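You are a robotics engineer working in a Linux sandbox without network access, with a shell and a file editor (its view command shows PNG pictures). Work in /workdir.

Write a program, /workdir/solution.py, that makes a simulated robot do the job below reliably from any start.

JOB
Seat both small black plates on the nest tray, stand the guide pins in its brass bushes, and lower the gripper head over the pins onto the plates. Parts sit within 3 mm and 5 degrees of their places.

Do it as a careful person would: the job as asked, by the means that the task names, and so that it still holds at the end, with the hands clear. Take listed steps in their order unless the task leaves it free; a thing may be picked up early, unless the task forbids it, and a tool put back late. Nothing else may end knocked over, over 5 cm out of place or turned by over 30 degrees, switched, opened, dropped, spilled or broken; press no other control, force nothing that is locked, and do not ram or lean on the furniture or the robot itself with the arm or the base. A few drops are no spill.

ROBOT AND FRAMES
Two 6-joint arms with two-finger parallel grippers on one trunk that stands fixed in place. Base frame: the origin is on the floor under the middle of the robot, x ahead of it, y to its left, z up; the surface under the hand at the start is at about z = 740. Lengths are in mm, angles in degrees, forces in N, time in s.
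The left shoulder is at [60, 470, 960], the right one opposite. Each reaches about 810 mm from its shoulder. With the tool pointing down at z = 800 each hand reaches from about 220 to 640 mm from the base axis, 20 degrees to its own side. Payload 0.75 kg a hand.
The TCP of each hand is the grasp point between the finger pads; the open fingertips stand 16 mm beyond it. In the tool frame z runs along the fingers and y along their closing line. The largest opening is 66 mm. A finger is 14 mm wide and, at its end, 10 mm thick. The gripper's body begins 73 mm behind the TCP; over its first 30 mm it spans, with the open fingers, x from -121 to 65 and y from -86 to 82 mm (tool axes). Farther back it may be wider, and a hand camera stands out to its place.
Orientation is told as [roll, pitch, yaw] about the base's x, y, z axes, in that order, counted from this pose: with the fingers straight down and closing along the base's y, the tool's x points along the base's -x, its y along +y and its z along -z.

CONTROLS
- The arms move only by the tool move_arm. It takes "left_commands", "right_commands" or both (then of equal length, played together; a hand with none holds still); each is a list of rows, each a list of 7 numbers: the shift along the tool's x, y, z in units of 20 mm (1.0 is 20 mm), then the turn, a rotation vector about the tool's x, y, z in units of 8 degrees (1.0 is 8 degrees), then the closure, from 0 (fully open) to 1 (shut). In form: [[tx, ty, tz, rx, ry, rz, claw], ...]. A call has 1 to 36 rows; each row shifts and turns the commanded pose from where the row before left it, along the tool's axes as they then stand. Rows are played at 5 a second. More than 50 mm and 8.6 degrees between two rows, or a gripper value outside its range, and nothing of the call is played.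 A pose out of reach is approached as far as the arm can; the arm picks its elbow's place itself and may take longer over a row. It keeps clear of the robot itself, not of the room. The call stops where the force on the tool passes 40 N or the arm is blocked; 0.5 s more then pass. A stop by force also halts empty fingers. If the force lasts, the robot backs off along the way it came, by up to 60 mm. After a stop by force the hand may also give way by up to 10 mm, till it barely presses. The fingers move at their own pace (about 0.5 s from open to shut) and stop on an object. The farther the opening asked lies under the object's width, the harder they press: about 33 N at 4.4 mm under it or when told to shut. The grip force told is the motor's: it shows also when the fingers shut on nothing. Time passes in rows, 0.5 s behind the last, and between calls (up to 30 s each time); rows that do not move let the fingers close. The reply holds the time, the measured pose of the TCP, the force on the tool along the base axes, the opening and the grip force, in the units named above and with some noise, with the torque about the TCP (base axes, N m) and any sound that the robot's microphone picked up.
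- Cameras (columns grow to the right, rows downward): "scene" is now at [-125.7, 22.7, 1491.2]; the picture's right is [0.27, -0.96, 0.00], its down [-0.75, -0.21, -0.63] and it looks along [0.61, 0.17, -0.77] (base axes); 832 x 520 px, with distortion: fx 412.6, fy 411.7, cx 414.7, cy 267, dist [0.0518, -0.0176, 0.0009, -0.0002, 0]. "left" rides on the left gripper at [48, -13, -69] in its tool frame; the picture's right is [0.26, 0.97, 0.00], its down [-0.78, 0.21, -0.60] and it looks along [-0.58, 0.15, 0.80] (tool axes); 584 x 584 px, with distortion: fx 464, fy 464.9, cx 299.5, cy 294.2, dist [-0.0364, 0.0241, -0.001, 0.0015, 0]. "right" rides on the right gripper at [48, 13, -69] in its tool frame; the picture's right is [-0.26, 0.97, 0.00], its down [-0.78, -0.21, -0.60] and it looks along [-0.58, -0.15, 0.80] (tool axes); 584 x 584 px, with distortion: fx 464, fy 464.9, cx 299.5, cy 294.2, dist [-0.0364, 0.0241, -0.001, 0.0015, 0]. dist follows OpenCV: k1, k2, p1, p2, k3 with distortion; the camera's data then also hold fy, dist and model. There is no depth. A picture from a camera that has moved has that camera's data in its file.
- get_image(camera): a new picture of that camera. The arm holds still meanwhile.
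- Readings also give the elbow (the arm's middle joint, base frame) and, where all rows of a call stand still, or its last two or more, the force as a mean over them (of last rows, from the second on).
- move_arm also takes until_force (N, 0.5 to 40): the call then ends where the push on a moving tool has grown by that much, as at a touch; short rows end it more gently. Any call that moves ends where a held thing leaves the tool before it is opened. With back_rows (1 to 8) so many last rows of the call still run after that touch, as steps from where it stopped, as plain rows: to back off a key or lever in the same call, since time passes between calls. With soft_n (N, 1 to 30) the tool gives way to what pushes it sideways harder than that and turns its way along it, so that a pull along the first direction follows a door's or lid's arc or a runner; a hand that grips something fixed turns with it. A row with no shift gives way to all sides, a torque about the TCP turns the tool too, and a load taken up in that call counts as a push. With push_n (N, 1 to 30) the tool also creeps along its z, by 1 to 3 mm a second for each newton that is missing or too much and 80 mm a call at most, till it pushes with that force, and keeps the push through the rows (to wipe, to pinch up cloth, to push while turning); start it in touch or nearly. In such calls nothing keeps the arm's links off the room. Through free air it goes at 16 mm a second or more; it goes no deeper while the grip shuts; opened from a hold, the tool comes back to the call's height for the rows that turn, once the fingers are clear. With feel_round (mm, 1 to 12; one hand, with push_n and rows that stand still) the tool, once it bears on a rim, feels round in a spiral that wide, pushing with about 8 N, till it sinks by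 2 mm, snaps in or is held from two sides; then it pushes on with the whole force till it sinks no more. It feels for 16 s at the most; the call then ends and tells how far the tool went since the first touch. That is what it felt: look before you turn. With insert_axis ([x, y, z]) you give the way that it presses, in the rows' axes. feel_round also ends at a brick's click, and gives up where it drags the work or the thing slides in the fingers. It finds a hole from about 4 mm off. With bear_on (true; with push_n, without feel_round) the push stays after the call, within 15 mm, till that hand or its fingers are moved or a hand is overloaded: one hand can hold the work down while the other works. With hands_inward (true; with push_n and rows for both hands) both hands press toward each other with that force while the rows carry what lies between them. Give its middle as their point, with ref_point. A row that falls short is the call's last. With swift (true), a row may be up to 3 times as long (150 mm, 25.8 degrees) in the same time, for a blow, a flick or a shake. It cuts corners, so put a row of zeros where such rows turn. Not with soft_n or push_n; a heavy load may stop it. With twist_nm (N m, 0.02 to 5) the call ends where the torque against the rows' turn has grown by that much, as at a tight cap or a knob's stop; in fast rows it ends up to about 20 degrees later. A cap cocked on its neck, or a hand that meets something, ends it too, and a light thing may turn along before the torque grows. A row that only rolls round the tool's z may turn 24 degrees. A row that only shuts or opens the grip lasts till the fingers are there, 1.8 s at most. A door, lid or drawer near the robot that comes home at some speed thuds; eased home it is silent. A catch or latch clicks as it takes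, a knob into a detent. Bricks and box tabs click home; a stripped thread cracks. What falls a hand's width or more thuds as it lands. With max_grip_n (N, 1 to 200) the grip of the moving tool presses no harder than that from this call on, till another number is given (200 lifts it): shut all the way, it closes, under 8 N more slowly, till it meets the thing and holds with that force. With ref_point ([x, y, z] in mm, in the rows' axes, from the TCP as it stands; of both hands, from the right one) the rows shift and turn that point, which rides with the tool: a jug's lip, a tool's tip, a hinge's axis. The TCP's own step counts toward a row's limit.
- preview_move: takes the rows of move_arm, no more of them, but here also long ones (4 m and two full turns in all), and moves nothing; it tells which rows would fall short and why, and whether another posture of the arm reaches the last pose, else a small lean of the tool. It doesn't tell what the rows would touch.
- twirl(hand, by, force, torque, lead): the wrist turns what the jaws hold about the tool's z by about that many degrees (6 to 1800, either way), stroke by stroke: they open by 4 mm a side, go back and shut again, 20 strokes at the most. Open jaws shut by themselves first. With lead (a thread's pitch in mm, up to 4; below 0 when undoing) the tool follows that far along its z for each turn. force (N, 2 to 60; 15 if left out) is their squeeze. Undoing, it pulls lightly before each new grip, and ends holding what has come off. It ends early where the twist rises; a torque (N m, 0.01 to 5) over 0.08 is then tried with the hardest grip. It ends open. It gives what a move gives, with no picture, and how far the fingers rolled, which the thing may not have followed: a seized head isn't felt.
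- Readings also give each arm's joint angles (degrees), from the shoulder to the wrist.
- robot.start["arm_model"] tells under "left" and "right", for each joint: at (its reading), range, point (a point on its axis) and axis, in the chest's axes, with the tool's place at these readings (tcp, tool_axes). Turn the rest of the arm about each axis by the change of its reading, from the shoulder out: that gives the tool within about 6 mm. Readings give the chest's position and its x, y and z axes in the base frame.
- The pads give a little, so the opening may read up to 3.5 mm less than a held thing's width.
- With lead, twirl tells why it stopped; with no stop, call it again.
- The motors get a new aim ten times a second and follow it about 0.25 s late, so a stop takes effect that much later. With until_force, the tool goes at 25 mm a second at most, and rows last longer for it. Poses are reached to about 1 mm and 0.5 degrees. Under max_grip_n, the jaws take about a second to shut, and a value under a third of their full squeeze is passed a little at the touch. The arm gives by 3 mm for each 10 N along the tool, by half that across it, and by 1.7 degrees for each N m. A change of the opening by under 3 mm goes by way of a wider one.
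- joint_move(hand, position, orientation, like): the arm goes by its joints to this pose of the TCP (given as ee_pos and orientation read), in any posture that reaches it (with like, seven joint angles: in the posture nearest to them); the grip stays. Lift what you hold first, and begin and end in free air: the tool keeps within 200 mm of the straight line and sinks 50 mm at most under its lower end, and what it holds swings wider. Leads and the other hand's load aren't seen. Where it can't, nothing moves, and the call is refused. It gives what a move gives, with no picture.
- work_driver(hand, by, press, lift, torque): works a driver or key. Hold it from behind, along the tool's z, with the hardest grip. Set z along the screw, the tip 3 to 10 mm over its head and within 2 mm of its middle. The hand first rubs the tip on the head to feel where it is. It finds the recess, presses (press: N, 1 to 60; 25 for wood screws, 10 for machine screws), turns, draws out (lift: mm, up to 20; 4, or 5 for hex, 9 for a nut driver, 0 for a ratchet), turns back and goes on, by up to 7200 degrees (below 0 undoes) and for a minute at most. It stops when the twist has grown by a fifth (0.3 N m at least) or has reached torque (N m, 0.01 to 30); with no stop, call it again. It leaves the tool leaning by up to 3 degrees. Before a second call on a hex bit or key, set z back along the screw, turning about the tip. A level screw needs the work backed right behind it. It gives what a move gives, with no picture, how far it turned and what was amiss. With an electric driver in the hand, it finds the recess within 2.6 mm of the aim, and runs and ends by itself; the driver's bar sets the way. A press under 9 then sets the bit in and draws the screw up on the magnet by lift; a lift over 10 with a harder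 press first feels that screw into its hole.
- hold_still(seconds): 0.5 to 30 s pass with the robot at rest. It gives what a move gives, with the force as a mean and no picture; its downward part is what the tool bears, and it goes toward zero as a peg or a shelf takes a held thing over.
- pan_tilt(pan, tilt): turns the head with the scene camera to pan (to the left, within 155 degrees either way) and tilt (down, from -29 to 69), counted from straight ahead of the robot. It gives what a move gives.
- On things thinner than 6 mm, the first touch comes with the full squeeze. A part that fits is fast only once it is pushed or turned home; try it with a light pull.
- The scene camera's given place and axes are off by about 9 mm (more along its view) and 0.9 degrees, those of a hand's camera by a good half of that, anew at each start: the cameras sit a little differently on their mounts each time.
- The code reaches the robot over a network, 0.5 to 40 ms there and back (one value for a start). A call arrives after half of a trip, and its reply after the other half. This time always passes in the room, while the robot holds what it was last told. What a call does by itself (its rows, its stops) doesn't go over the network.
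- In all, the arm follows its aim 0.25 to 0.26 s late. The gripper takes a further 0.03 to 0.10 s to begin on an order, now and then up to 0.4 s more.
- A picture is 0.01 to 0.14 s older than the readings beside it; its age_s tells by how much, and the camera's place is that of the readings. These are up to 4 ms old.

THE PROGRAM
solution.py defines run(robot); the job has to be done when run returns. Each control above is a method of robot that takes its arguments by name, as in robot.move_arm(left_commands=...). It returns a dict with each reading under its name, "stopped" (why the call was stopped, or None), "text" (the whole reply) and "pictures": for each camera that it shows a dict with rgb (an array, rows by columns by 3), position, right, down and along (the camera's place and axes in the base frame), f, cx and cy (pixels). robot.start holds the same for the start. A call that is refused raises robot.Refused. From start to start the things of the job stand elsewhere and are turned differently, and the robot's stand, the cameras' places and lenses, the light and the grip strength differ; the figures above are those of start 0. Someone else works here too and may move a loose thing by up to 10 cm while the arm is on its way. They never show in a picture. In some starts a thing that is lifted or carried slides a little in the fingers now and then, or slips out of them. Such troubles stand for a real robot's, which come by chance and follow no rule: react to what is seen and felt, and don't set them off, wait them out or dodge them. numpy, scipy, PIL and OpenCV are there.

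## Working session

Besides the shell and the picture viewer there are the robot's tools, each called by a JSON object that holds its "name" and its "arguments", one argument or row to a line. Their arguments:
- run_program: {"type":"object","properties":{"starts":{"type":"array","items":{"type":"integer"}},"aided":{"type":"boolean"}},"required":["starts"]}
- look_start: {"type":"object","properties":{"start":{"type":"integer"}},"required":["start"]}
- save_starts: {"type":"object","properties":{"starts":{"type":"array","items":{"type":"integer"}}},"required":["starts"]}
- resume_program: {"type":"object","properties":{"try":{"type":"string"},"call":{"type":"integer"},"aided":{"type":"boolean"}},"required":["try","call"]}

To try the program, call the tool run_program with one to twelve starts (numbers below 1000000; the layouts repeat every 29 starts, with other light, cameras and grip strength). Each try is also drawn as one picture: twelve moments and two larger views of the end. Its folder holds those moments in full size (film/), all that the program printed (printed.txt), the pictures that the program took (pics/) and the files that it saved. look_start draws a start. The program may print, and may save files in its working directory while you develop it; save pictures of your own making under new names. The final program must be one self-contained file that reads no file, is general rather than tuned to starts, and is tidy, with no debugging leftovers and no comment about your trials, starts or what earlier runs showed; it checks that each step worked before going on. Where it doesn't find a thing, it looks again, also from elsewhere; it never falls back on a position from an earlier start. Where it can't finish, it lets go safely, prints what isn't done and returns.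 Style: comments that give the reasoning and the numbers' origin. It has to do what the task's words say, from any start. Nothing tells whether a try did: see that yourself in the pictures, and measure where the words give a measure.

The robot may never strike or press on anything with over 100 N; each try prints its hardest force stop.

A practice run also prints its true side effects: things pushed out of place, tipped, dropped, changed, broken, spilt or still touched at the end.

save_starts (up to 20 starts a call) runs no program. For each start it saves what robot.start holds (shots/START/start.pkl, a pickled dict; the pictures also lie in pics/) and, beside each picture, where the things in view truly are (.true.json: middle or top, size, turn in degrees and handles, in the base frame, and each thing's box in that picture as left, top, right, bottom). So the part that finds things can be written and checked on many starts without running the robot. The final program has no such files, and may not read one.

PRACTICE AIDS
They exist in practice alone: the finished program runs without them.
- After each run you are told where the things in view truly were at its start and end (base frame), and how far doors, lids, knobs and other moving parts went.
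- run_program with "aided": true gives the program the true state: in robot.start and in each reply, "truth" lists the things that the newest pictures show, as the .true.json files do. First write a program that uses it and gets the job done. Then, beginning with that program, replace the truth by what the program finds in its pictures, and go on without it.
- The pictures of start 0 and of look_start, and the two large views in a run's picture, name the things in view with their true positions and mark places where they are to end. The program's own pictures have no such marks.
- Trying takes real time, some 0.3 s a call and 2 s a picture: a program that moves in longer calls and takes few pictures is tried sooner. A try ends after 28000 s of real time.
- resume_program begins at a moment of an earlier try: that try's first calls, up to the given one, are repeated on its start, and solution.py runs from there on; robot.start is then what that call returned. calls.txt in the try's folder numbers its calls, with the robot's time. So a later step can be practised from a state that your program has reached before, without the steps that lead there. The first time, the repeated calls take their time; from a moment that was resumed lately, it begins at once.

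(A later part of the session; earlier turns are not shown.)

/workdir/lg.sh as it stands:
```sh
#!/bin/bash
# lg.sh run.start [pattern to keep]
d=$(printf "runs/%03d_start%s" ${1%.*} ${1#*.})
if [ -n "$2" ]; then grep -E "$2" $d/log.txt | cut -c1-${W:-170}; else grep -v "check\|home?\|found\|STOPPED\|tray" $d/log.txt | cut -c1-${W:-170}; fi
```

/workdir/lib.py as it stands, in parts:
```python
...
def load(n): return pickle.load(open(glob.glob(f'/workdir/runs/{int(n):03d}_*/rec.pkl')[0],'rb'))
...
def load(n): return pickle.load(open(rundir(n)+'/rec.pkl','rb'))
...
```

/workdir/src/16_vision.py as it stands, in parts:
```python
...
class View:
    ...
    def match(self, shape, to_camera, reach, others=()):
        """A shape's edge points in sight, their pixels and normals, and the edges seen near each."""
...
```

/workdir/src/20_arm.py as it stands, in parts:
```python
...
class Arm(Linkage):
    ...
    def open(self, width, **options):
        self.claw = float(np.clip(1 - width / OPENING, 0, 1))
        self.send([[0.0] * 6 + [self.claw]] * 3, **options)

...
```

{"name": "run_program", "arguments": {
  "starts": [9,23,24,28],
  "aided": true
}}

```text
start 9: the program ran to its end; ended at 780 s after 389 calls; force stops 0; side effects: none; picture: runs/034_start9/film.png
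truly, at the start (base frame, mm): small black plate middle [509.0, 189.0, 760.0], turned -94.0 degrees; guide pin middle [353.0, -22.0, 792.0], turned -76.0 degrees; small black plate middle [520.0, 80.0, 755.0], turned -171.0 degrees; guide pin middle [402.0, -10.0, 792.0], turned -76.0 degrees; gripper head middle [710.0, 132.0, 760.0], turned -157.0 degrees; nest tray middle [365.0, 190.0, 757.0], turned -90.0 degrees; pin block middle [378.0, -16.0, 752.0], turned -76.0 degrees; blue plug middle [374.0, 401.0, 746.0], turned -90.0 degrees; yellow plug middle [306.0, 401.0, 746.0], turned -90.0 degrees; red plug middle [442.0, 401.0, 746.0], turned -90.0 degrees; case middle [370.0, -155.0, 748.0], turned -87.0 degrees; ribbed rest middle [506.0, 150.0, 748.0], turned -94.0 degrees; yellow plug middle [340.0, 491.0, 746.0], turned -90.0 degrees; blue plug middle [408.0, 491.0, 746.0], turned -90.0 degrees; case middle [490.0, -155.0, 748.0], turned -92.0 degrees; red plug middle [476.0, 491.0, 746.0], turned -90.0 degrees
truly, at the end (base frame, mm): small black plate middle [365.0, 222.0, 772.0], turned 90.0 degrees; guide pin middle [365.0, 107.0, 801.0], turned 58.0 degrees; small black plate middle [365.0, 158.0, 772.0], turned -90.0 degrees; guide pin middle [366.0, 275.0, 801.0], turned 75.0 degrees; gripper head middle [365.0, 191.0, 821.0], turned 89.0 degrees; yellow plug middle [340.0, 491.0, 746.0], turned -90.0 degrees; brown mailer right front ear middle [330.0, -565.0, 741.0], turned to -0.0 degrees (shut 90.0, open 0.0); brown mailer front wall middle [329.0, -465.0, 741.0], turned to 0.0 degrees (shut 90.0, open 0.0); blue plug middle [408.0, 491.0, 746.0], turned -90.0 degrees; brown mailer right outer wall middle [403.0, -578.0, 741.0], turned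 to -0.0 degrees (shut 90.0, open 0.0); brown mailer middle [403.0, -465.0, 741.0], turned -90.0 degrees; yellow plug middle [306.0, 401.0, 746.0], turned -90.0 degrees; brown mailer right wall top middle [403.0, -610.0, 741.0], turned to -0.0 degrees (shut 90.0, open 0.0); blue plug middle [374.0, 401.0, 746.0], turned -90.0 degrees; brown mailer right inner wall middle [403.0, -641.0, 741.0], turned to -0.0 degrees (shut 90.0, open 0.0); red plug middle [476.0, 491.0, 746.0], turned -90.0 degrees
truly, parts that move: brown mailer right front ear turns from 90 (shut) to 0 (open) degrees: -0 at the start, -0 to -0 on the way, -0 at the end; brown mailer front wall turns from 90 (shut) to 0 (open) degrees: 0 at the start, 0 to 0 on the way, 0 at the end; brown mailer right outer wall turns from 90 (shut) to 0 (open) degrees: -0 at the start, -0 to -0 on the way, -0 at the end; brown mailer right wall top turns from 90 (shut) to 0 (open) degrees: -0 at the start, -0 to -0 on the way, -0 at the end; brown mailer right inner wall turns from 90 (shut) to 0 (open) degrees: -0 at the start, -0 to -0 on the way, -0 at the end; brown mailer right back ear turns from 90 (shut) to 0 (open) degrees: 0 at the start, 0 to 0 on the way, 0 at the end; brown mailer left front ear turns from 90 (shut) to 0 (open) degrees: -0 at the start, -0 to -0 on the way, -0 at the end; brown mailer back wall turns from 90 (shut) to 0 (open) degrees: -0 at the start, -0 to -0 on the way, -0 at the end
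Trouble: the head is no longer where it was.
The plates are seated, the pins stand in the bushes, and the head rests on the plates.
calls 390 pics 73 cpu 217

start 23: the program ran to its end; ended at 911 s after 405 calls; force stops 0; side effects: none; picture: runs/034_start23/film.png
truly, at the start (base frame, mm): small black plate middle [584.0, 103.0, 744.0], turned -159.0 degrees; guide pin middle [315.0, 71.0, 792.0], turned -98.0 degrees; small black plate middle [310.0, -35.0, 752.0], turned -58.0 degrees; guide pin middle [365.0, 64.0, 792.0], turned -98.0 degrees; gripper head middle [520.0, -10.0, 785.0], turned -175.0 degrees; nest tray middle [315.0, 240.0, 757.0], turned -90.0 degrees; ribbed rest middle [455.0, 115.0, 748.0], turned -90.0 degrees; parking stand middle [555.0, 245.0, 761.0], turned -90.0 degrees; red plug middle [392.0, 452.0, 746.0], turned -90.0 degrees; blue plug middle [324.0, 452.0, 746.0], turned -90.0 degrees; pin block middle [340.0, 68.0, 752.0], turned -98.0 degrees; yellow plug middle [256.0, 452.0, 746.0], turned -90.0 degrees; case middle [317.0, -108.0, 748.0], turned -98.0 degrees; blue plug middle [358.0, 542.0, 746.0], turned -90.0 degrees; case middle [440.0, -105.0, 748.0], turned -92.0 degrees; red plug middle [426.0, 542.0, 746.0], turned -90.0 degrees
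truly, at the end (base frame, mm): small black plate middle [318.0, 267.0, 775.0], turned 90.0 degrees; guide pin middle [315.0, 71.0, 792.0], turned -98.0 degrees; small black plate middle [315.0, 208.0, 772.0], turned 90.0 degrees; guide pin middle [365.0, 64.0, 792.0], turned -98.0 degrees; gripper head middle [520.0, -10.0, 785.0], turned -175.0 degrees; brown mailer right outer wall middle [353.0, -527.0, 741.0], turned to -0.0 degrees (shut 90.0, open 0.0); brown mailer right front ear middle [280.0, -514.0, 741.0], turned to -0.0 degrees (shut 90.0, open 0.0); blue plug middle [358.0, 542.0, 746.0], turned -90.0 degrees; brown mailer right wall top middle [353.0, -560.0, 741.0], turned to -0.0 degrees (shut 90.0, open 0.0); yellow plug middle [290.0, 542.0, 746.0], turned -90.0 degrees; blue plug middle [324.0, 452.0, 746.0], turned -90.0 degrees; brown mailer right inner wall middle [353.0, -591.0, 741.0], turned to -0.0 degrees (shut 90.0, open 0.0); red plug middle [392.0, 452.0, 746.0], turned -90.0 degrees; yellow plug middle [256.0, 452.0, 746.0], turned -90.0 degrees; red plug middle [426.0, 542.0, 746.0], turned -90.0 degrees; brown mailer right back ear middle [426.0, -514.0, 741.0], turned to 0.0 degrees (shut 90.0, open 0.0)
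truly, parts that move: brown mailer right outer wall turns from 90 (shut) to 0 (open) degrees: -0 at the start, -0 to -0 on the way, -0 at the end; brown mailer right wall top turns from 90 (shut) to 0 (open) degrees: -0 at the start, -0 to -0 on the way, -0 at the end; brown mailer right front ear turns from 90 (shut) to 0 (open) degrees: -0 at the start, -0 to -0 on the way, -0 at the end; brown mailer right inner wall turns from 90 (shut) to 0 (open) degrees: -0 at the start, -0 to -0 on the way, -0 at the end; brown mailer right back ear turns from 90 (shut) to 0 (open) degrees: 0 at the start, 0 to 0 on the way, 0 at the end; brown mailer front wall turns from 90 (shut) to 0 (open) degrees: 0 at the start, 0 to 0 on the way, 0 at the end; brown mailer back wall turns from 90 (shut) to 0 (open) degrees: -0 at the start, -0 to -0 on the way, -0 at the end; brown mailer right lid wing turns from 90 (shut) to 0 (open) degrees: 0 at the start, 0 to 0 on the way, 0 at the end
Trouble: the plate slipped out of the fingers.
Trouble: the plate is no longer where it was.
Trouble: the fingers didn't get hold of the plate.
Trouble: the fingers didn't get hold of the plate.
Trouble: the fingers didn't get hold of the plate.
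Trouble: the fingers didn't get hold of the plate.
Trouble: the fingers didn't get hold of the plate.
Trouble: the fingers didn't get hold of the plate.
Trouble: the fingers didn't get hold of the plate.
Stopped because too much has gone wrong. Not in place: plate, pin, head.
calls 406 pics 87 cpu 310

start 24: the program ran to its end; ended at 787 s after 360 calls; force stops 0; side effects: none; picture: runs/034_start24/film.png
truly, at the start (base frame, mm): small black plate middle [525.0, 5.0, 760.0], turned 23.0 degrees; guide pin middle [291.0, -9.0, 792.0], turned -114.0 degrees; small black plate middle [302.0, -123.0, 753.0], turned -169.0 degrees; guide pin middle [337.0, -30.0, 792.0], turned -114.0 degrees; gripper head middle [562.0, 157.0, 760.0], turned -122.0 degrees; case middle [325.0, -201.0, 748.0], turned -82.0 degrees; pin block middle [314.0, -19.0, 752.0], turned -114.0 degrees; parking stand middle [460.0, 216.0, 761.0], turned -99.0 degrees; case middle [440.0, -205.0, 748.0], turned -92.0 degrees; red plug middle [392.0, 351.0, 746.0], turned -90.0 degrees; blue plug middle [324.0, 351.0, 746.0], turned -90.0 degrees; nest tray middle [315.0, 140.0, 757.0], turned -90.0 degrees; ribbed rest middle [499.0, -13.0, 748.0], turned -73.0 degrees; red plug middle [426.0, 441.0, 746.0], turned -90.0 degrees; yellow plug middle [256.0, 351.0, 746.0], turned -90.0 degrees; brown mailer left inner wall middle [353.0, -339.0, 741.0], turned to -0.0 degrees (shut 90.0, open 0.0)
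truly, at the end (base frame, mm): small black plate middle [315.0, 172.0, 772.0], turned -91.0 degrees; guide pin middle [314.0, 56.0, 801.0], turned -91.0 degrees; small black plate middle [314.0, 107.0, 772.0], turned -91.0 degrees; guide pin middle [315.0, 224.0, 801.0], turned 73.0 degrees; gripper head middle [314.0, 141.0, 821.0], turned -90.0 degrees; brown mailer middle [353.0, -515.0, 741.0], turned -90.0 degrees; brown mailer front wall middle [279.0, -515.0, 741.0], turned to 0.0 degrees (shut 90.0, open 0.0); blue plug middle [358.0, 441.0, 746.0], turned -90.0 degrees; yellow plug middle [290.0, 441.0, 746.0], turned -90.0 degrees; brown mailer back wall middle [428.0, -515.0, 741.0], turned to -0.0 degrees (shut 90.0, open 0.0); brown mailer right front ear middle [280.0, -615.0, 741.0], turned to -0.0 degrees (shut 90.0, open 0.0); brown mailer right outer wall middle [353.0, -628.0, 741.0], turned to -0.0 degrees (shut 90.0, open 0.0); red plug middle [426.0, 441.0, 746.0], turned -90.0 degrees; brown mailer left front ear middle [280.0, -415.0, 741.0], turned to -0.0 degrees (shut 90.0, open 0.0); brown mailer left outer wall middle [353.0, -402.0, 741.0], turned to -0.0 degrees (shut 90.0, open 0.0); brown mailer right back ear middle [426.0, -615.0, 741.0], turned to 0.0 degrees (shut 90.0, open 0.0)
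truly, parts that move: brown mailer left inner wall turns from 90 (shut) to 0 (open) degrees: -0 at the start, -0 to -0 on the way, -0 at the end; brown mailer front wall turns from 90 (shut) to 0 (open) degrees: 0 at the start, 0 to 0 on the way, 0 at the end; brown mailer back wall turns from 90 (shut) to 0 (open) degrees: -0 at the start, -0 to -0 on the way, -0 at the end; brown mailer right front ear turns from 90 (shut) to 0 (open) degrees: -0 at the start, -0 to -0 on the way, -0 at the end; brown mailer left front ear turns from 90 (shut) to 0 (open) degrees: -0 at the start, -0 to -0 on the way, -0 at the end; brown mailer right outer wall turns from 90 (shut) to 0 (open) degrees: -0 at the start, -0 to -0 on the way, -0 at the end; brown mailer left outer wall turns from 90 (shut) to 0 (open) degrees: -0 at the start, -0 to -0 on the way, -0 at the end; brown mailer right back ear turns from 90 (shut) to 0 (open) degrees: 0 at the start, 0 to 0 on the way, 0 at the end
Trouble: the left arm was stopped on its way: stopped in row 33 (left hand): the held thing left the tool; the commanded pose is now the measured one.
The plates are seated, the pins stand in the bushes, and the head rests on the plates.
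calls 361 pics 71 cpu 209

start 28: the program ran to its end; ended at 1341 s after 542 calls; force stops 0; side effects: none; picture: runs/034_start28/film.png
truly, at the start (base frame, mm): small black plate middle [485.0, 78.0, 746.0], turned 161.0 degrees; guide pin middle [320.0, -143.0, 792.0], turned -53.0 degrees; small black plate middle [540.0, -43.0, 756.0], turned -23.0 degrees; guide pin middle [360.0, -113.0, 792.0], turned -53.0 degrees; gripper head middle [708.0, 197.0, 760.0], turned -33.0 degrees; nest tray middle [365.0, 90.0, 757.0], turned -90.0 degrees; yellow plug middle [306.0, 301.0, 746.0], turned -90.0 degrees; blue plug middle [374.0, 301.0, 746.0], turned -90.0 degrees; pin block middle [340.0, -128.0, 752.0], turned -53.0 degrees; red plug middle [442.0, 301.0, 746.0], turned -90.0 degrees; case middle [370.0, -255.0, 748.0], turned -87.0 degrees; yellow plug middle [340.0, 391.0, 746.0], turned -90.0 degrees; ribbed rest middle [497.0, -41.0, 748.0], turned -86.0 degrees; blue plug middle [408.0, 391.0, 746.0], turned -90.0 degrees; parking stand middle [605.0, 95.0, 761.0], turned -90.0 degrees; red plug middle [476.0, 391.0, 746.0], turned -90.0 degrees
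truly, at the end (base frame, mm): small black plate middle [365.0, 122.0, 772.0], turned 90.0 degrees; guide pin middle [365.0, 6.0, 801.0], turned -152.0 degrees; small black plate middle [365.0, 58.0, 772.0], turned -90.0 degrees; guide pin middle [362.0, 228.0, 787.0], turned 40.0 degrees; gripper head middle [708.0, 197.0, 760.0], turned -33.0 degrees; brown mailer front wall middle [329.0, -565.0, 741.0], turned to 0.0 degrees (shut 90.0, open 0.0); brown mailer left front ear middle [330.0, -465.0, 741.0], turned to -0.0 degrees (shut 90.0, open 0.0); brown mailer middle [403.0, -565.0, 741.0], turned -90.0 degrees; brown mailer left outer wall middle [403.0, -452.0, 741.0], turned to -0.0 degrees (shut 90.0, open 0.0); yellow plug middle [340.0, 391.0, 746.0], turned -90.0 degrees; brown mailer left wall top middle [403.0, -420.0, 741.0], turned to -0.0 degrees (shut 90.0, open 0.0); blue plug middle [408.0, 391.0, 746.0], turned -90.0 degrees; brown mailer right front ear middle [330.0, -665.0, 741.0], turned to -0.0 degrees (shut 90.0, open 0.0); brown mailer left inner wall middle [403.0, -389.0, 741.0], turned to -0.0 degrees (shut 90.0, open 0.0); brown mailer back wall middle [478.0, -565.0, 741.0], turned to -0.0 degrees (shut 90.0, open 0.0); brown mailer left back ear middle [476.0, -465.0, 741.0], turned to 0.0 degrees (shut 90.0, open 0.0)
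truly, parts that move: brown mailer front wall turns from 90 (shut) to 0 (open) degrees: 0 at the start, 0 to 0 on the way, 0 at the end; brown mailer left front ear turns from 90 (shut) to 0 (open) degrees: -0 at the start, -0 to -0 on the way, -0 at the end; brown mailer left outer wall turns from 90 (shut) to 0 (open) degrees: -0 at the start, -0 to -0 on the way, -0 at the end; brown mailer left wall top turns from 90 (shut) to 0 (open) degrees: -0 at the start, -0 to -0 on the way, -0 at the end; brown mailer right front ear turns from 90 (shut) to 0 (open) degrees: -0 at the start, -0 to -0 on the way, -0 at the end; brown mailer left inner wall turns from 90 (shut) to 0 (open) degrees: -0 at the start, -0 to -0 on the way, -0 at the end; brown mailer back wall turns from 90 (shut) to 0 (open) degrees: -0 at the start, -0 to -0 on the way, -0 at the end; brown mailer left back ear turns from 90 (shut) to 0 (open) degrees: 0 at the start, 0 to 0 on the way, 0 at the end
Trouble: the pin doesn't go in.
Trouble: the pin couldn't be brought to its place as it was held.
Trouble: the pin is no longer where it was.
Stopped because a pin can't be found. Not in place: pin, head.
calls 543 pics 119 cpu 501
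```

```bash
cd /workdir && W=160 ./lg.sh 34.23 'MISHAP|PLAN|PUT|hover|shut|after|found plate|held|down' | head -60; echo; W=170 ./lg.sh 34.28 | sed -n '/PLAN pin/,$p' | head -70
```

```text
[70]   found plate 0.80 [316.7 -32.7 750.8] [   8.4  -28.  -145. ] ([310.0, -35.0, 752.0], -58.0, 22)
[70]   found plate 0.80 [588.2 110.1 741.4] [  0.4  -0.2 112.2] ([584.0, 103.0, 744.0], -159.0, 0)
[70] PLAN plate 1 2.90 ('left', 46, 25, 58)
[76] hover plate 0.90 92 moved [ 0.7  0.5 -0.9] ([310.0, -35.0, 752.0], -58.0, 22)
[82] down [-3.8  1.   3.   0.7  0.  -0.6] [-1.3  2.7  3.8]
[84] hover plate 0.81 100 moved [ 0.7  0.7 -0.2] ([310.0, -35.0, 752.0], -58.0, 22)
[85] shut 45.00 [-4.5  0.4  3.2] [-0.1  0.   0.3]
[88] held 0.78 0.78 94 w 45.00 [ 1.4  0.5 -1.   0.9  0.1 -0. ] [315.7 -30.4 793.2] ([309.0, -34.0, 793.0], -58.0, 22)
[88] PUT True 0.00 63.00 [  0.5 -32.   32. ]
[93] held 0.85 0.85 92 w 45.00 [ 1.  -0.4  0.4 -1.  -4.9  0.4] [321.5 209.5 790.5] ([318.0, 206.0, 791.0], 90.0, 4)
[95] held 0.86 0.86 92 w 45.00 [ 0.  -0.  -0.  -0.1 -0.   0. ] [321.5 209.5 790.4] ([318.0, 206.0, 791.0], 90.0, 4)
[95] PUT True 0.00 63.00 [  0.5 -32.   32. ]
[100] held 0.86 0.86 89 w 45.00 [ 1.2  0.1  0.1  0.2 -3.8 -0. ] [320.5 209.2 791.2] ([317.0, 206.0, 792.0], 90.0, 3)
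[105] down [ 0.1 -0.2 -1.2 -0.3 -0.4 -0. ] [-2.5  2.4  9. ]
[109] after 0.94 92 [-0.1  0.3 -0.5] tilt 0.09 True ([315.0, 208.0, 772.0], 90.0, 0)
[109] PLAN plate 0 1.20 ('left', 46, 24, 62)
[116] hover plate 0.95 114 moved [ 0.4  1.1 -2.1] ([584.0, 103.0, 744.0], -159.0, 0)
[120] down [ 0.3  0.3 -0.1 -0.1  0.2  0.2] [ 1.6 -2.   0.2]
[122] hover plate 0.95 121 moved [-0.1 -0.8  0.4] ([584.0, 103.0, 744.0], -159.0, 0)
[123] shut 45.50 [ 0.3  1.  -0.4] [ 0.2 -0.4 -0.1]
[127] held 0.93 0.93 113 w 45.50 [ 0.5  0.  -0.8 -0.  -0.  -0.2] [589.5 111.9 791. ] ([584.0, 104.0, 792.0], -158.0, 0)
[127] PUT True 0.50 59.50 [-0.5 32.  32. ]
[132] held 0.91 0.91 113 w 45.50 [-0.1 -0.  -0.  -0.1  0.  -0. ] [315.1 277.  790.9] ([312.0, 274.0, 791.0], 90.0, 0)
[137] down [-1.4  0.3  1.2  0.   0.4 -0. ] [ 1.3 -1.4  3.9]
[142] down [ 1.2 -0.1  0.4 -0.2 -0.4  0.2] [-0.4  1.7 17. ]
[146] after 0.90 112 [ 1.3 -0.1  1.5] tilt 2.04 False ([316.0, 272.0, 774.0], 90.0, 2)
[146] PLAN plate 0 1.01 ('left', 46, 2, 58)
[152] hover plate 0.91 107 moved [ 0.7 -0.2  0. ] ([316.0, 272.0, 774.0], 90.0, 2)
[156] down [-0.4 -0.  -1.2  0.   0.2  0.3] [ 0.5 -0.6  2.2]
[158] hover plate 0.87 112 moved [-0.4  0.4 -0.1] ([316.0, 272.0, 774.0], 90.0, 2)
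[159] shut 45.40 [-0.5 -0.1 -1.3] [-0.7  1.6  4.7]
[160] STOPPED row 7 (left hand): the held thing left the tool; the commanded p
[162] MISHAP the plate slipped out of the fingers
[175]   found plate 0.76 [539.4 248.1 761.4] [-1.1 -3.  91.7] ([318.0, 267.0, 775.0], 90.0, 6)
[175] PLAN plate 0 0.51 ('left', 46, 3, 62)
[180] hover plate -0.31 92 moved [-0.9 -3.8 -0.7] ([318.0, 267.0, 775.0], 90.0, 6)
[180] MISHAP the plate is no longer where it was
[229]   found plate 0.89 [320.4 270.6 774.2] [5.2 2.6 0.8] ([318.0, 267.0, 775.0], 90.0, 6)
[229] PLAN plate 0 2.65 ('left', 46, 15, 55.0)
[235] hover plate 0.92 94 moved [0.2 0.5 0.3] ([318.0, 267.0, 775.0], 90.0, 6)
[238] down [ 2.9 -0.4  8.5 -0.3 -0.   0.3] [-0.5  1.4  3.2]
[240] hover plate 0.95 96 moved [ 0.5 -0.4 -0. ] ([318.0, 267.0, 775.0], 90.0, 6)
[240] shut 55.00 [ 2.4 -0.   8.5] [-1.6  0.4  1.3]
[242] MISHAP the fingers didn't get hold of the plate
[255] PLAN plate 0 2.82 ('left', 46, 15, 55.0)
[261] hover plate 0.93 108 moved [0.3 0.  0.4] ([318.0, 267.0, 775.0], 90.0, 6)
[265] down [ 2.  -1.8  7.9 -0.4  0.2  0.5] [-0.6  0.1  2.4]
[267] hover plate 0.93 116 moved [-0.6 -0.1  0.1] ([318.0, 267.0, 775.0], 90.0, 6)
[267] shut 55.00 [ 2.6 -1.7  7.9] [-1.4 -0.1  0.3]
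[269] MISHAP the fingers didn't get hold of the plate
[282] PLAN plate 0 2.97 ('left', 46, 11, 58)
[288] hover plate 0.93 92 moved [-0.   0.4 -0.2] ([318.0, 267.0, 775.0], 90.0, 6)
[295] down [-0.1 -1.8  4.9 -0.3 -0.3  0.6] [ 0.5 -0.7 14. ]
[297] hover plate 0.92 97 moved [ 0.1 -0.2  0.2] ([318.0, 267.0, 775.0], 90.0, 6)
[297] shut 57.90 [-0.2 -1.6  4.6] [-0.3 -1.8 14.2]
[299] MISHAP the fingers didn't get hold of the plate
[312] PLAN plate 0 3.52 ('left', 46, 36, 55.0)
[317] hover plate 0.95 123 moved [0.5 0.  0.4] ([318.0, 267.0, 775.0], 90.0, 6)
[320] down [ 4.2 -0.6  6.5 -0.8  0.1  0.2] [-2.3  0.5  1.9]
[322] hover plate 0.94 132 moved [-0.4 -0.  -0.5] ([318.0, 267.0, 775.0], 90.0, 6)

[141] PLAN pin 0 0.92 ('left', 12, 24, 28)
[147] hover pin 0.87 0 moved [ 0.8 -0.5 -0.3] ([360.0, -113.0, 792.0], -53.0, 0)
[152]   sink [ 0.8 -1.1  0.4 -0.4 -0.  -0.1] [-4.2  7.8  1.4]
[152] down [ 0.8 -1.1  0.4 -0.4 -0.  -0.1] [-4.2  7.8  1.4]
[154] hover pin 0.85 0 moved [ 0.2  0.6 -0.1] ([360.0, -113.0, 792.0], -53.0, 0)
[155] shut 11.50 [ 0.6 -1.8  0.1] [-4.6  8.   1.1]
[155] moment 1.036
[159] held 0.57 0.57 55 w 11.50 [ 0.5 -0.1  1.4 -0.   0.5  0. ] [ 364.  -113.3  837.9] ([360.0, -112.0, 822.0], -43.0, 0)
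[159] PUT True 0.00 29.50 [ 0.2 84.  60.5]
[164] held 0.68 0.68 51 w 11.50 [-0.1  0.1  0.1  0.2  1.2 -0.1] [368.3 175.7 855.6] ([365.0, 176.0, 839.0], 41.0, 1)
[171] near [-0.1 -0.1 48.9 -0.   0.1  0.1] [ 0.5 -2.2 -2.4]
[172]   sink [ 3.8 -5.  11.6 -0.8 -0.7 -0.8] [0.  1.2 3.8]
[173]   sink [ 4.5 -4.6 11.8 -0.6 -1.  -1.1] [0.3 0.  2.9]
[173] down [ 4.5 -4.6 36.8 -0.6 -1.  -1.1] [0.3 0.  2.9]
[176] held 0.66 0.66 51 w 11.50 [-0.3  0.  -0.7 -0.   0.5  0. ] [372.2 168.2 855.1] ([369.0, 169.0, 838.0], 40.0, 2)
[178] near [ 0.  -0.2 47.1 -0.2  0.  -0.1] [-0.2  0.8  0.7]
[179]   sink [-1.5 -0.3 -0.3 -0.1  0.2 -0.5] [-0.5 -0.4  1.8]
[179] down [-1.5 -0.3 24.7 -0.1  0.2 -0.5] [-0.5 -0.4  1.8]
[187] near [ 1.3  0.  23.2 -0.3 -0.5  0.1] [0.6 0.4 1.7]
[188]   sink [ 2.2  0.2 20.7 -0.  -0.6 -0.5] [0.  0.2 4.1]
[189]   sink [ 2.3  0.8 20.   0.3 -0.7 -1. ] [-1.7  0.2  4.4]
[189] down [ 2.3  0.8 17.   0.3 -0.7 -1. ] [-1.7  0.2  4.4]
[190] FELT [ 5.6  2.  17.  -0.3 -1.2 -0.9] [-3.4  0.   5.2]
[194] held 0.63 0.63 52 w 11.40 [ 1.7 -0.1 -0.7 -0.1 -0.1  0.1] [374.4 181.4 856.8] ([371.0, 182.0, 841.0], 41.0, 2)
[202] near [-0.5  0.1 47.4 -0.1 -0.   0.2] [ 0.6  0.5 -0.3]
[203]   sink [ 1.8  1.5  1.9 -0.2 -0.3  0.1] [1.  0.5 1.7]
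[203] down [ 1.8  1.5 26.9 -0.2 -0.3  0.1] [1.  0.5 1.7]
[211] near [-0.8  0.2 23.5  0.2 -0.2 -0.3] [ 3.5 -0.7 -3. ]
[212]   sink [-1.1 -0.2 19.3  0.4 -0.4 -0.5] [-1.2 -0.3  4.3]
[213]   sink [ 1.7  1.  17.4  0.4 -0.7 -0.6] [1.9 0.1 2.3]
[214]   sink [ 3.1  0.4 17.9  0.5 -1.  -1. ] [-0.6 -0.8  4.3]
[214] down [ 3.1  0.4 14.9  0.5 -1.  -1. ] [-0.6 -0.8  4.3]
[215] FELT [ 4.1  2.2 13.7 -0.  -1.2 -1.6] [-1.6 -5.9  5.6]
[217] MISHAP the pin doesn't go in
[221] held 0.69 0.69 53 w 11.20 [ 1.   0.  -0.1 -0.   0.2  0. ] [375.8 187.9 876.9] ([372.0, 188.0, 863.0], 41.0, 2)
[226] MISHAP the pin couldn't be brought to its place as it was held
[351] PLAN pin 0 4.69 ('right', 12, 47, 28)
[356] hover pin 0.51 77 moved [ 4.9 -4.6 -0.9] ([320.0, -143.0, 792.0], -53.0, 0)
[356] PLAN pin 0 4.69 ('right', 12, 41, 28)
[362] hover pin 0.50 87 moved [ 0.3 -2.2 -1.1] ([320.0, -143.0, 792.0], -53.0, 0)
[365]   sink [ 0.  -3.8  0.6  0.1  0.  -0.5] [-1.  -2.3  4.2]
[366] down [ 0.9 -1.2  0.1  0.2 -0.2 -0.1] [-5.1 -1.9  5.8]
[368] hover pin 0.35 76 moved [1.8 2.3 1.7] ([320.0, -143.0, 792.0], -53.0, 0)
[370] MISHAP the pin is no longer where it was
[495] PLAN pin 1 0.08 ('right', 12, 1, 28)
[499] hover pin 0.86 0 moved [ 0.5  0.7 -0.6] ([320.0, -143.0, 792.0], -53.0, 0)
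[502]   sink [ 2.6 -0.4  2.1  0.2 -0.2  0.1] [1.2 1.1 2.5]
[503] down [-1.5 -0.8 -2.  -0.3  0.2  0. ] [1.2 1.  2. ]
[506] hover pin 0.77 0 moved [-0.1 -0.1  0.3] ([320.0, -143.0, 792.0], -53.0, 0)
[507] shut 11.40 [-2.7 -0.1 -3. ] [0.9 0.2 4.3]
[507] moment 0.713
[510] held 0.48 0.48 51 w 11.10 [ 0.3  0.3  0.5  0.2 -0.3  0. ] [ 319.9 -144.1  832.6] ([318.0, -143.0, 806.0], -38.0, 0)
[510] PUT True 0.01 29.10 [ -0.2 -84.   60.5]
[515] held 0.44 0.44 50 w 11.10 [-0.   0.1  0.2 -0.2  0.4 -0. ] [368.7   4.  856.1] ([365.0, 4.0, 828.0], -151.0, 0)
[523] near [ 0.2 -0.2 47.2 -0.2 -0.2 -0.2] [ 4.2  5.8 -1.8]
[524]   sink [ 0.1  1.1  3.5  0.2 -0.3  0.1] [-0.9  0.3  7.9]
[525]   sink [ 0.   1.   3.2 -0.1 -0.1  0.1] [ -7.7 -11.1   5.4]
[525] down [ 0.   1.  28.2 -0.1 -0.1  0.1] [ -7.7 -11.1   5.4]
[533] near [ 0.6  0.3 25.1 -0.1 -0.3  0.2] [ 0.1  3.9 21.2]
[534]   sink [ 0.8 -1.9  6.6 -0.3 -0.3  0.1] [-1.2 -2.7  1. ]
[535]   sink [ 0.1 -1.2  6.1 -0.4 -0.3  0.2] [-1.8 -0.7  1.9]
[535] down [ 0.1 -1.2  3.1 -0.4 -0.3  0.2] [-1.8 -0.7  1.9]
[540] after 0.76 82 [-0.1 -0.4 -1.8] tilt 0.13 True ([365.0, 6.0, 801.0], -152.0, 0)
```

```bash
cd /workdir && cat t77.py; cat > t80.py <<'E'
import re,glob,sys
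for d in sorted(glob.glob('runs/0[23]*_start*')):
    try: L=open(d+'/log.txt').read().split('\n')
    except: continue
    out=[];sh=None
    for l in L:
        if ' shut ' in l: sh=l; first=True
        m=re.match(r'\[(\d+)\] held .* w (\d+\.\d+) \[.*?\] \[(.*?)\] \(\[(.*?)\]',l)
        if m and 9<float(m[2])<13:
            z=float(m[3].split()[2]); t=float(m[4].split(',')[2])
            out.append(('|' if first else '')+'%.0f'%(z-t)); first=False
    if out: print(d[5:],' '.join(out))
E
python t80.py | tail -50
```

```text
from lib import *
n=sys.argv[1]; L=load(n); job=state(n,int(sys.argv[2]))
for c in range(int(sys.argv[2]),int(sys.argv[3])+1):
    name,k,r=L[c]
    if name=='get_image': print(c,name); continue
    s=[x for x in('left','right') if x+'_commands' in k]; s=s[0] if s else sys.argv[4] if len(sys.argv)>4 else 'left'; a=job.arms[s]; a.take(r)
    print(c,name,len(k.get(s+'_commands',[])),k.get('until_force'),a.tool[:3,3],'q',a.q,'F',a.force,'w',a.width,(r['stopped'] or '')[11:60])
023_start1 |1 1 |-0 -0
023_start2 |1 -1 |1 0
023_start3 |-1 0 |-0 -0
023_start5 |-3 -3 |-0 1
023_start6 |0 -0 |1 0 |0 -1 1 2 3 1 2 0 0 1 1 0 0 0 -0 0 1 0 1 1 1 1 1 1 1 1 1 1 1 1 1 1 1 1 1 0 0 1 1 1 1 1 1 1 1 1 1 0 0 1 -0 -0 -0 -0 0 0 0 0 0 0 0 0 0 0 0 0 0 0 0 0 -0 -0
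024_start0 |-0 1 |1 1
024_start11 |-0 -0 |-1 -1
024_start12 |1 -0 |-7 -8 -16 -16 -15
024_start6 |-16 -16 |0 1
024_start7 |-6 -6 -6 -7 -7 -8 -8 -7 |0 0
024_start8 |1 1 |2 2
025_start0 |-1 -1 -3 |1 1 -1
026_start13 |0 -0 |-0 -2
026_start14 |0 -0 |0 -0
026_start15 |-1 -0 |-1 -1
026_start16 |-3 -1 |1 3
026_start17 |0 -0 |1 0
026_start7 |-3 -1 |0 -0
027_start18 |-3 -2 |1 0
027_start19 |-0 -1 |-0 -3
027_start20 |-0 -1 |1 1
027_start21 |-3 -1 |0 0
027_start22 |-1 0 |1 1
027_start4 |1 0 |-3 -4
028_start10 |0 -1 |-2 -1
028_start25 |-1 3 |-2 -1
028_start26 |-1 -1 |0 -1
028_start27 |1 -0 |1 -0
030_start13 |1 -0 |-0 0
030_start18 |-1 -0 |-1 -0
030_start19 |-1 -2 |-1 -3
030_start9 |-25 -20 -20 -22 |-0 -1
031_start23 |0 -0 |0 0
034_start24 |35 36 35 |17 16
034_start28 |16 17 17 16 14 |27 28
034_start9 |1 0 |0 1
```

```bash
cd /workdir && python - <<'E'
import pickle
L=pickle.load(open('runs/034_start28/rec.pkl','rb'))
for i in (156,157,172,190,215):
    print(i,L[i][0],{k:v for k,v in L[i][1].items() if 'commands' not in k},L[i][2]['stopped'],L[i][2]['left_gripper_force'])
    print('   ',L[i][2]['text'][:300].replace('\n',' '))
E
```

```text
156 move_arm {} None 24.5
    time_s: 334.0 left_ee_pos: [361.5, -114.2, 834.7] left_orientation: [1.4, -23.6, -71.1] left_force: [0.3, -0.5, -4.0] left_ft_torque: [-0.09, -0.02, 0.04] left_gripper_width: 11.5 left_gripper_force: 24.5 left_joint angles: [61.9, 56.4, 0.0, 44.8, 2.8, 55.3, -10.1] left_elbow: [192.3, 221.9, 1076.4]
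157 move_arm {} None 24.8
    time_s: 335.0 left_ee_pos: [361.2, -113.4, 842.2] left_orientation: [1.4, -23.8, -71.1] left_force: [0.3, 0.7, -3.8] left_ft_torque: [-0.1, -0.03, 0.01] left_gripper_width: 11.5 left_gripper_force: 24.8 left_joint angles: [61.9, 55.7, 0.0, 44.7, 2.8, 55.8, -10.0] left_elbow: [191.0, 224.4, 1081.9] r
172 move_arm {'until_force': 10.0} stopped in row 7 (left hand): the force on the tool changed by as much as was asked; the commanded pose now lies on the row's line, as far along as the tool got 25.2
    time_s: 354.1 left_ee_pos: [370.9, 170.9, 843.4] left_orientation: [0.3, -26.8, 11.6] left_force: [0.0, 1.2, 3.8] left_ft_torque: [-0.06, -0.07, -0.09] left_gripper_width: 11.5 left_gripper_force: 25.2 left_joint angles: [55.0, 21.0, 0.0, 110.2, -36.7, 44.1, 92.4] left_elbow: [153.1, 335.5, 1219.7] 
190 move_arm {'push_n': 5, 'feel_round': 9.0, 'insert_axis': [0.4585230759971241, -0.004256674635838158, 0.8886723071521809]} None 24.5
    time_s: 390.0 left_ee_pos: [371.9, 177.1, 823.3] left_orientation: [0.8, -27.9, 11.3] left_force: [-3.4, 0.0, 5.2] left_mean force: [-0.85, -0.34, 6.16] left_ft_torque: [0.06, -0.11, -0.05] left_gripper_width: 11.4 left_gripper_force: 24.5 left_joint angles: [54.8, 23.2, 0.0, 112.1, -41.1, 41.2, 97.
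215 move_arm {'push_n': 5, 'feel_round': 9.0, 'insert_axis': [0.46206784377694815, -0.002472870033063991, 0.8868411315794513]} None 24.8
    time_s: 434.4 left_ee_pos: [372.8, 177.9, 819.3] left_orientation: [0.8, -27.9, 10.7] left_force: [-1.6, -5.9, 5.6] left_mean force: [-1.61, -1.7, 6.1] left_ft_torque: [0.12, -0.03, 0.05] left_gripper_width: 11.2 left_gripper_force: 24.8 left_joint angles: [54.7, 23.5, 0.0, 112.4, -41.6, 40.5, 96.9]
```

```bash
cd /workdir && cat > t80.py <<'E'
import re,glob,sys
for d in sorted(glob.glob('runs/0[23]*_start*')):
    try: L=open(d+'/log.txt').read().split('\n')
    except: continue
    out=[];sh=None;tot=0;big=0
    for l in L:
        if ' shut ' in l: sh=l; first=True; tot=0
        m=re.match(r'\[(\d+)\] held .* w (\d+\.\d+) \[(.*?)\] \[(.*?)\] \(\[(.*?)\]',l)
        if m and 9<float(m[2])<13:
            z=float(m[4].split()[2]); t=float(m[5].split(',')[2]); v=[float(x) for x in m[3].split()]
            tot+=v[2]
            out.append(('|' if first else '')+'%.0f/%.0f'%(tot,z-t)); first=False
            big=max(big,abs(tot),abs(z-t))
    if out and big>5: print(d[5:],' '.join(out[:14]))
E
python t80.py | tail -50; W=170 ./lg.sh 34.24 | sed -n '/PLAN pin/,/PLAN head/p' | head -50
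```

```text
024_start12 |0/1 0/-0 |8/-7 8/-8 16/-16 16/-16 16/-15
024_start6 |15/-16 15/-16 |-0/0 -1/1
024_start7 |8/-6 8/-6 7/-6 8/-7 7/-7 8/-8 8/-8 8/-7 |0/0 -0/0
027_start18 |15/-3 14/-2 |-0/1 0/0
028_start27 |-1/1 -0/-0 |19/1 21/-0
030_start9 |25/-25 24/-20 24/-20 23/-22 |2/-0 2/-1
034_start24 |0/35 -0/36 -0/35 |-0/17 0/16
034_start28 |1/16 2/17 1/17 0/16 0/14 |0/27 1/28
[162] PLAN pin 0 0.21 ('left', 12, 1, 28)
[167] hover pin 0.91 0 moved [ 0.7 -0.4 -0.3] ([337.0, -30.0, 792.0], -114.0, 0)
[170]   sink [-1.5 -0.2  0.  -0.2 -0.  -0. ] [-0.3 -0.1  1.5]
[171] down [ 0.3 -1.2  0.1  0.  -0.2 -0.1] [-2.5  4.7  0.6]
[173] hover pin 0.82 0 moved [-0.4  0.3 -0.2] ([337.0, -30.0, 792.0], -114.0, 0)
[174] shut 11.20 [ 0.6 -1.5  0.3] [-3.3  5.3 -0.5]
[174] moment 0.982
[177] held 0.41 0.41 27 w 10.90 [ 0.3  0.4  0.  -0.2 -0.1 -0. ] [335.8 -26.6 832.4] ([337.0, -30.0, 797.0], -126.0, 0)
[177] PUT True 0.00 28.90 [-0.5 84.  60.5]
[182] held 0.55 0.55 28 w 10.90 [ 0.1 -0.2 -0.1  0.2 -0.2  0. ] [313.  227.8 857.5] ([315.0, 224.0, 822.0], 77.0, 1)
[186] near [-0.   0.5 46.5 -0.   0.5  0. ] [ 4.6 -3.8 -2.5]
[187]   sink [ 1.3  0.4 11.7 -0.2  0.2  0.6] [-0.1  0.5  0.3]
[188]   sink [ 2.5  0.2 11.3 -0.3 -0.1  0.4] [-0.1 -0.8  0.4]
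[188] down [ 2.5  0.2 36.3 -0.3 -0.1  0.4] [-0.1 -0.8  0.4]
[189] FELT [ 4.8 -0.1 35.9 -0.1  0.9 -0.2] [-11.2   5.1  10.2]
[193] held 0.48 0.48 28 w 10.90 [ 0.   0.2 -0.3 -0.1  0.4 -0. ] [326.2 230.5 858.6] ([325.0, 226.0, 824.0], 79.0, 3)
[196] near [-0.4 -0.2 48.4  0.1 -0.1  0. ] [ 0.1  5.1 20.1]
[197]   sink [-1.1 -2.8  3.1 -0.3  0.2 -0.2] [-2.2  0.1  0.1]
[197] down [-1.1 -2.8 28.1 -0.3  0.2 -0.2] [-2.2  0.1  0.1]
[205] near [ 1.2 -1.5 26.3 -0.2 -0.   0. ] [-1.8 -1.3 26.5]
[206]   sink [-1.7  2.1 20.9  0.7  0.9 -0. ] [ 0.9  0.  -3.6]
[207]   sink [-1.7 -0.   6.3 -0.4 -0.3  0.3] [-4.5  3.8 11.7]
[208]   sink [ 1.6 -0.1  0.5 -0.1 -0.  -0.2] [-8.8  7.7 10.5]
[208] down [ 1.6 -0.1 -2.5 -0.1 -0.  -0.2] [-8.8  7.7 10.5]
[212] after 0.78 82 [ 0.3  0.1 -0.5] tilt 0.33 True ([316.0, 223.0, 801.0], 76.0, 0)
[212] PLAN pin 0 0.00 ('left', 12, 1, 28)
[216] hover pin 0.89 0 moved [ 2.6 -1.3 -0.7] ([293.0, -11.0, 792.0], -116.0, 0)
[220]   sink [-1.5  0.8  1.6 -0.   0.3 -0. ] [1.1 0.5 1.4]
[221] down [ 0.9 -1.1  1.2 -0.1 -0.2 -0.1] [-3.3  5.7  1.5]
[223] hover pin 0.68 63 moved [ 4.1  0.3 -0.9] ([293.0, -11.0, 792.0], -116.0, 0)
[224] shut 11.30 [-3.3 -1.1  2.1] [-1.6  3.6  1.5]
[224] moment 0.914
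[227] held 0.27 0.27 32 w 11.00 [ 0.4  0.5 -0.1 -0.3  0.5 -0. ] [295.9  -9.5 834.8] ([292.0, -12.0, 818.0], -120.0, 0)
[227] PUT True 0.00 29.00 [  0.5 -84.   60.5]
[232] held 0.27 0.27 32 w 11.00 [ 1.1  0.   0.3  0.3  0.3 -0. ] [312.9  59.5 859. ] ([311.0, 54.0, 843.0], -96.0, 1)
[236] near [-0.7  0.3 47.4  0.3  0.2 -0. ] [ 1.9 -3.2 -2.9]
[237]   sink [ 3.  -3.6 12.  -0.7 -0.4  0.1] [ 1.7 -2.   2.2]
[238]   sink [ 1.  -2.  11.6 -0.8 -0.3  0.1] [-2.   3.2 -0.5]
[238] down [ 1.  -2.  36.6 -0.8 -0.3  0.1] [-2.   3.2 -0.5]
[239] FELT [ 2.6  0.4 17.1 -0.8  0.6 -0.4] [0.  0.6 0.6]
[243] after 0.71 82 [ 0.3  0.2 -0.8] tilt 0.24 True ([314.0, 55.0, 801.0], -99.0, 0)
[243] PLAN head 0 26.17 ('left', 44, 15, 60)
```

```bash
cd /workdir && cat ev.py | head -30; python ev.py 34.24 4 0.6 c173 c177 c223 c227 c182 c232 c212 c243 && python - <<'E'
import pickle
L=pickle.load(open('/workdir/runs/034_start28/rec.pkl','rb'))
print(L[190][2]['text'][-420:])
E
```

```text
# ev.py run cols scale idx...  : fitted things drawn into the kept views
from lib import *
SH={s.name:s for s in(TRAY,PLATE,PIN,BLOCK,HEAD,STAND,REST,CASE)}
def events(n):
    out=[]
    for tag,call,rgb,focal,centre,clear,camera,th in pickle.load(open(rundir(n)+'/ev.pkl','rb')):
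        v=View.__new__(View); v.rgb,v.focal,v.centre,v.clear,v.camera=rgb,focal,centre,clear,camera; v.size=np.array(rgb.shape[1::-1]); v.smooth=cv2.GaussianBlur(rgb.astype('f4'),(0,0),.7)
        out.append((tag,call,v,[Thing(SH[a],b) for a,b in th]))
    return out
if __name__=='__main__':
    E=events(sys.argv[1])
    if len(sys.argv)<3: print([(i,e[0],e[1]) for i,e in enumerate(E)]); sys.exit()
    T=[]
    for a in sys.argv[4:]:
        bare=a.endswith('b'); a=a.rstrip('b')
        for tag,call,v,th in ([E[int(a)]] if a[0]!='c' else [e for e in E if e[1]==int(a[1:])][-1:]):
            im=draw(v,[] if bare else th,float(sys.argv[3])); cv2.putText(im,'%s %d'%(tag,call),(3,14),0,.5,(0,255,255),1); T.append(im)
    grid(T,int(sys.argv[2]))
-0.01]
right_gripper_width: 63.3
right_gripper_force: 0.1
right_joint angles: [-11.3, -15.2, 0.0, 114.1, 2.4, 81.6, -1.3]
right_elbow: [40.2, -463.4, 1266.4]
left joints allow a turn about the tool's z of: [270.0, -70.0]
the left tool went since the first touch: [2.6, 1.7, -0.6]
chest position: [-0.1, 0.0, 959.3]
chest axes: [[1.0, 0.0, 0.0001], [0.0, 1.0, 0.0001], [-0.0001, -0.0001, 1.0]]
head pan, tilt: [3.0, 49.9]
```

View /workdir/v/a.png

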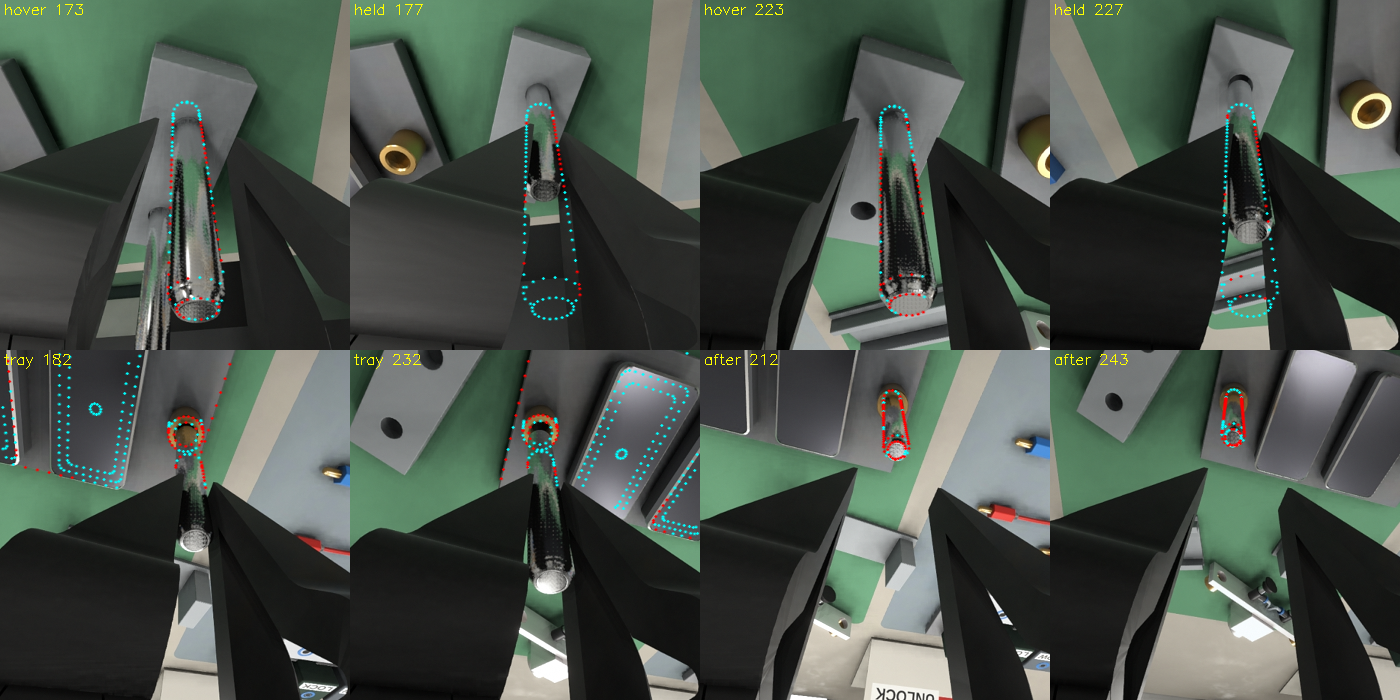

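```bash
cd /workdir && python ev.py 34.23 4 0.6 c146b c158 c235 c240 c240b c267b c297b c322b; python t77.py 34.23 132 143; python t77.py 34.23 235 240
```

```text
132 get_image
133 move_arm 3 None [321.49 274.14 793.25] q [ 29.21  26.62 112.    13.88  62.38  21.27] F [-2.   1.7  0.3] w 45.5 
134 move_arm 2 None [323.31 274.46 792.43] q [ 29.21  26.92 111.6   13.48  62.48  21.47] F [-2.1  1.   1.1] w 45.5 
135 move_arm 2 None [321.34 275.21 791.8 ] q [ 29.21  26.92 111.9   13.58  62.48  21.27] F [ 3.  -2.8 -2.5] w 45.5 
136 move_arm 4 10.0 [319.24 275.98 786.58] q [ 29.21  27.62 112.2   13.78  61.88  21.17] F [-0.9 -0.9  0.6] w 45.5 row 4 (left hand): the force on the tool changed 
137 move_arm 3 15.0 [319.86 275.63 786.8 ] q [ 29.21  27.62 112.1   13.78  61.88  21.17] F [ 1.3 -1.4  3.9] w 45.5 row 3 (left hand): the force on the tool changed 
138 move_arm 2 None [319.68 274.96 789.4 ] q [ 29.31  27.22 112.1   13.78  62.18  21.27] F [ 2.2 -2.  -2.6] w 45.5 
139 move_arm 2 None [321.38 276.37 791.97] q [ 29.31  26.72 112.1   13.08  62.28  21.97] F [ 1.4 -0.2 -3.2] w 45.5 
140 move_arm 2 None [321.33 275.36 792.66] q [ 29.31  26.62 112.1   13.38  62.28  21.67] F [ 1.4 -0.9 -3.6] w 45.5 
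141 move_arm 4 10.0 [322.82 274.93 787.  ] q [ 29.11  27.42 112.1   13.78  61.18  21.17] F [0.7 0.8 6.6] w 45.5 
142 move_arm 3 15.0 [322.23 275.3  786.09] q [ 29.11  27.52 112.2   13.78  61.08  21.17] F [-0.4  1.7 17. ] w 45.5 
143 move_arm 3 None [320.94 275.58 781.14] q [ 29.21  28.32 112.2   13.78  60.68  20.97] F [-0.5  0.4  1.3] w 59.3 
235 get_image
236 move_arm 3 None [343.48 269.   802.65] q [ 33.11  25.02 109.8    4.28  60.38  31.57] F [ 0.9 -0.4  1.7] w 55.1 
237 move_arm 5 10.0 [342.02 269.14 795.7 ] q [ 33.21  25.62 110.5    4.38  58.78  31.67] F [ 0.8 -0.7  1.4] w 55.1 row 4 (left hand): the force on the tool changed 
238 move_arm 4 15.0 [341.93 269.54 795.81] q [ 33.11  25.62 110.5    4.48  58.88  31.87] F [-0.5  1.4  3.2] w 55.3 row 4 (left hand): the force on the tool changed 
239 hold_still 0 None [341.93 269.54 795.81] q [ 33.11  25.62 110.5    4.48  58.88  31.87] F [-1.6  0.4  1.3] w 55.0 
240 get_image
```

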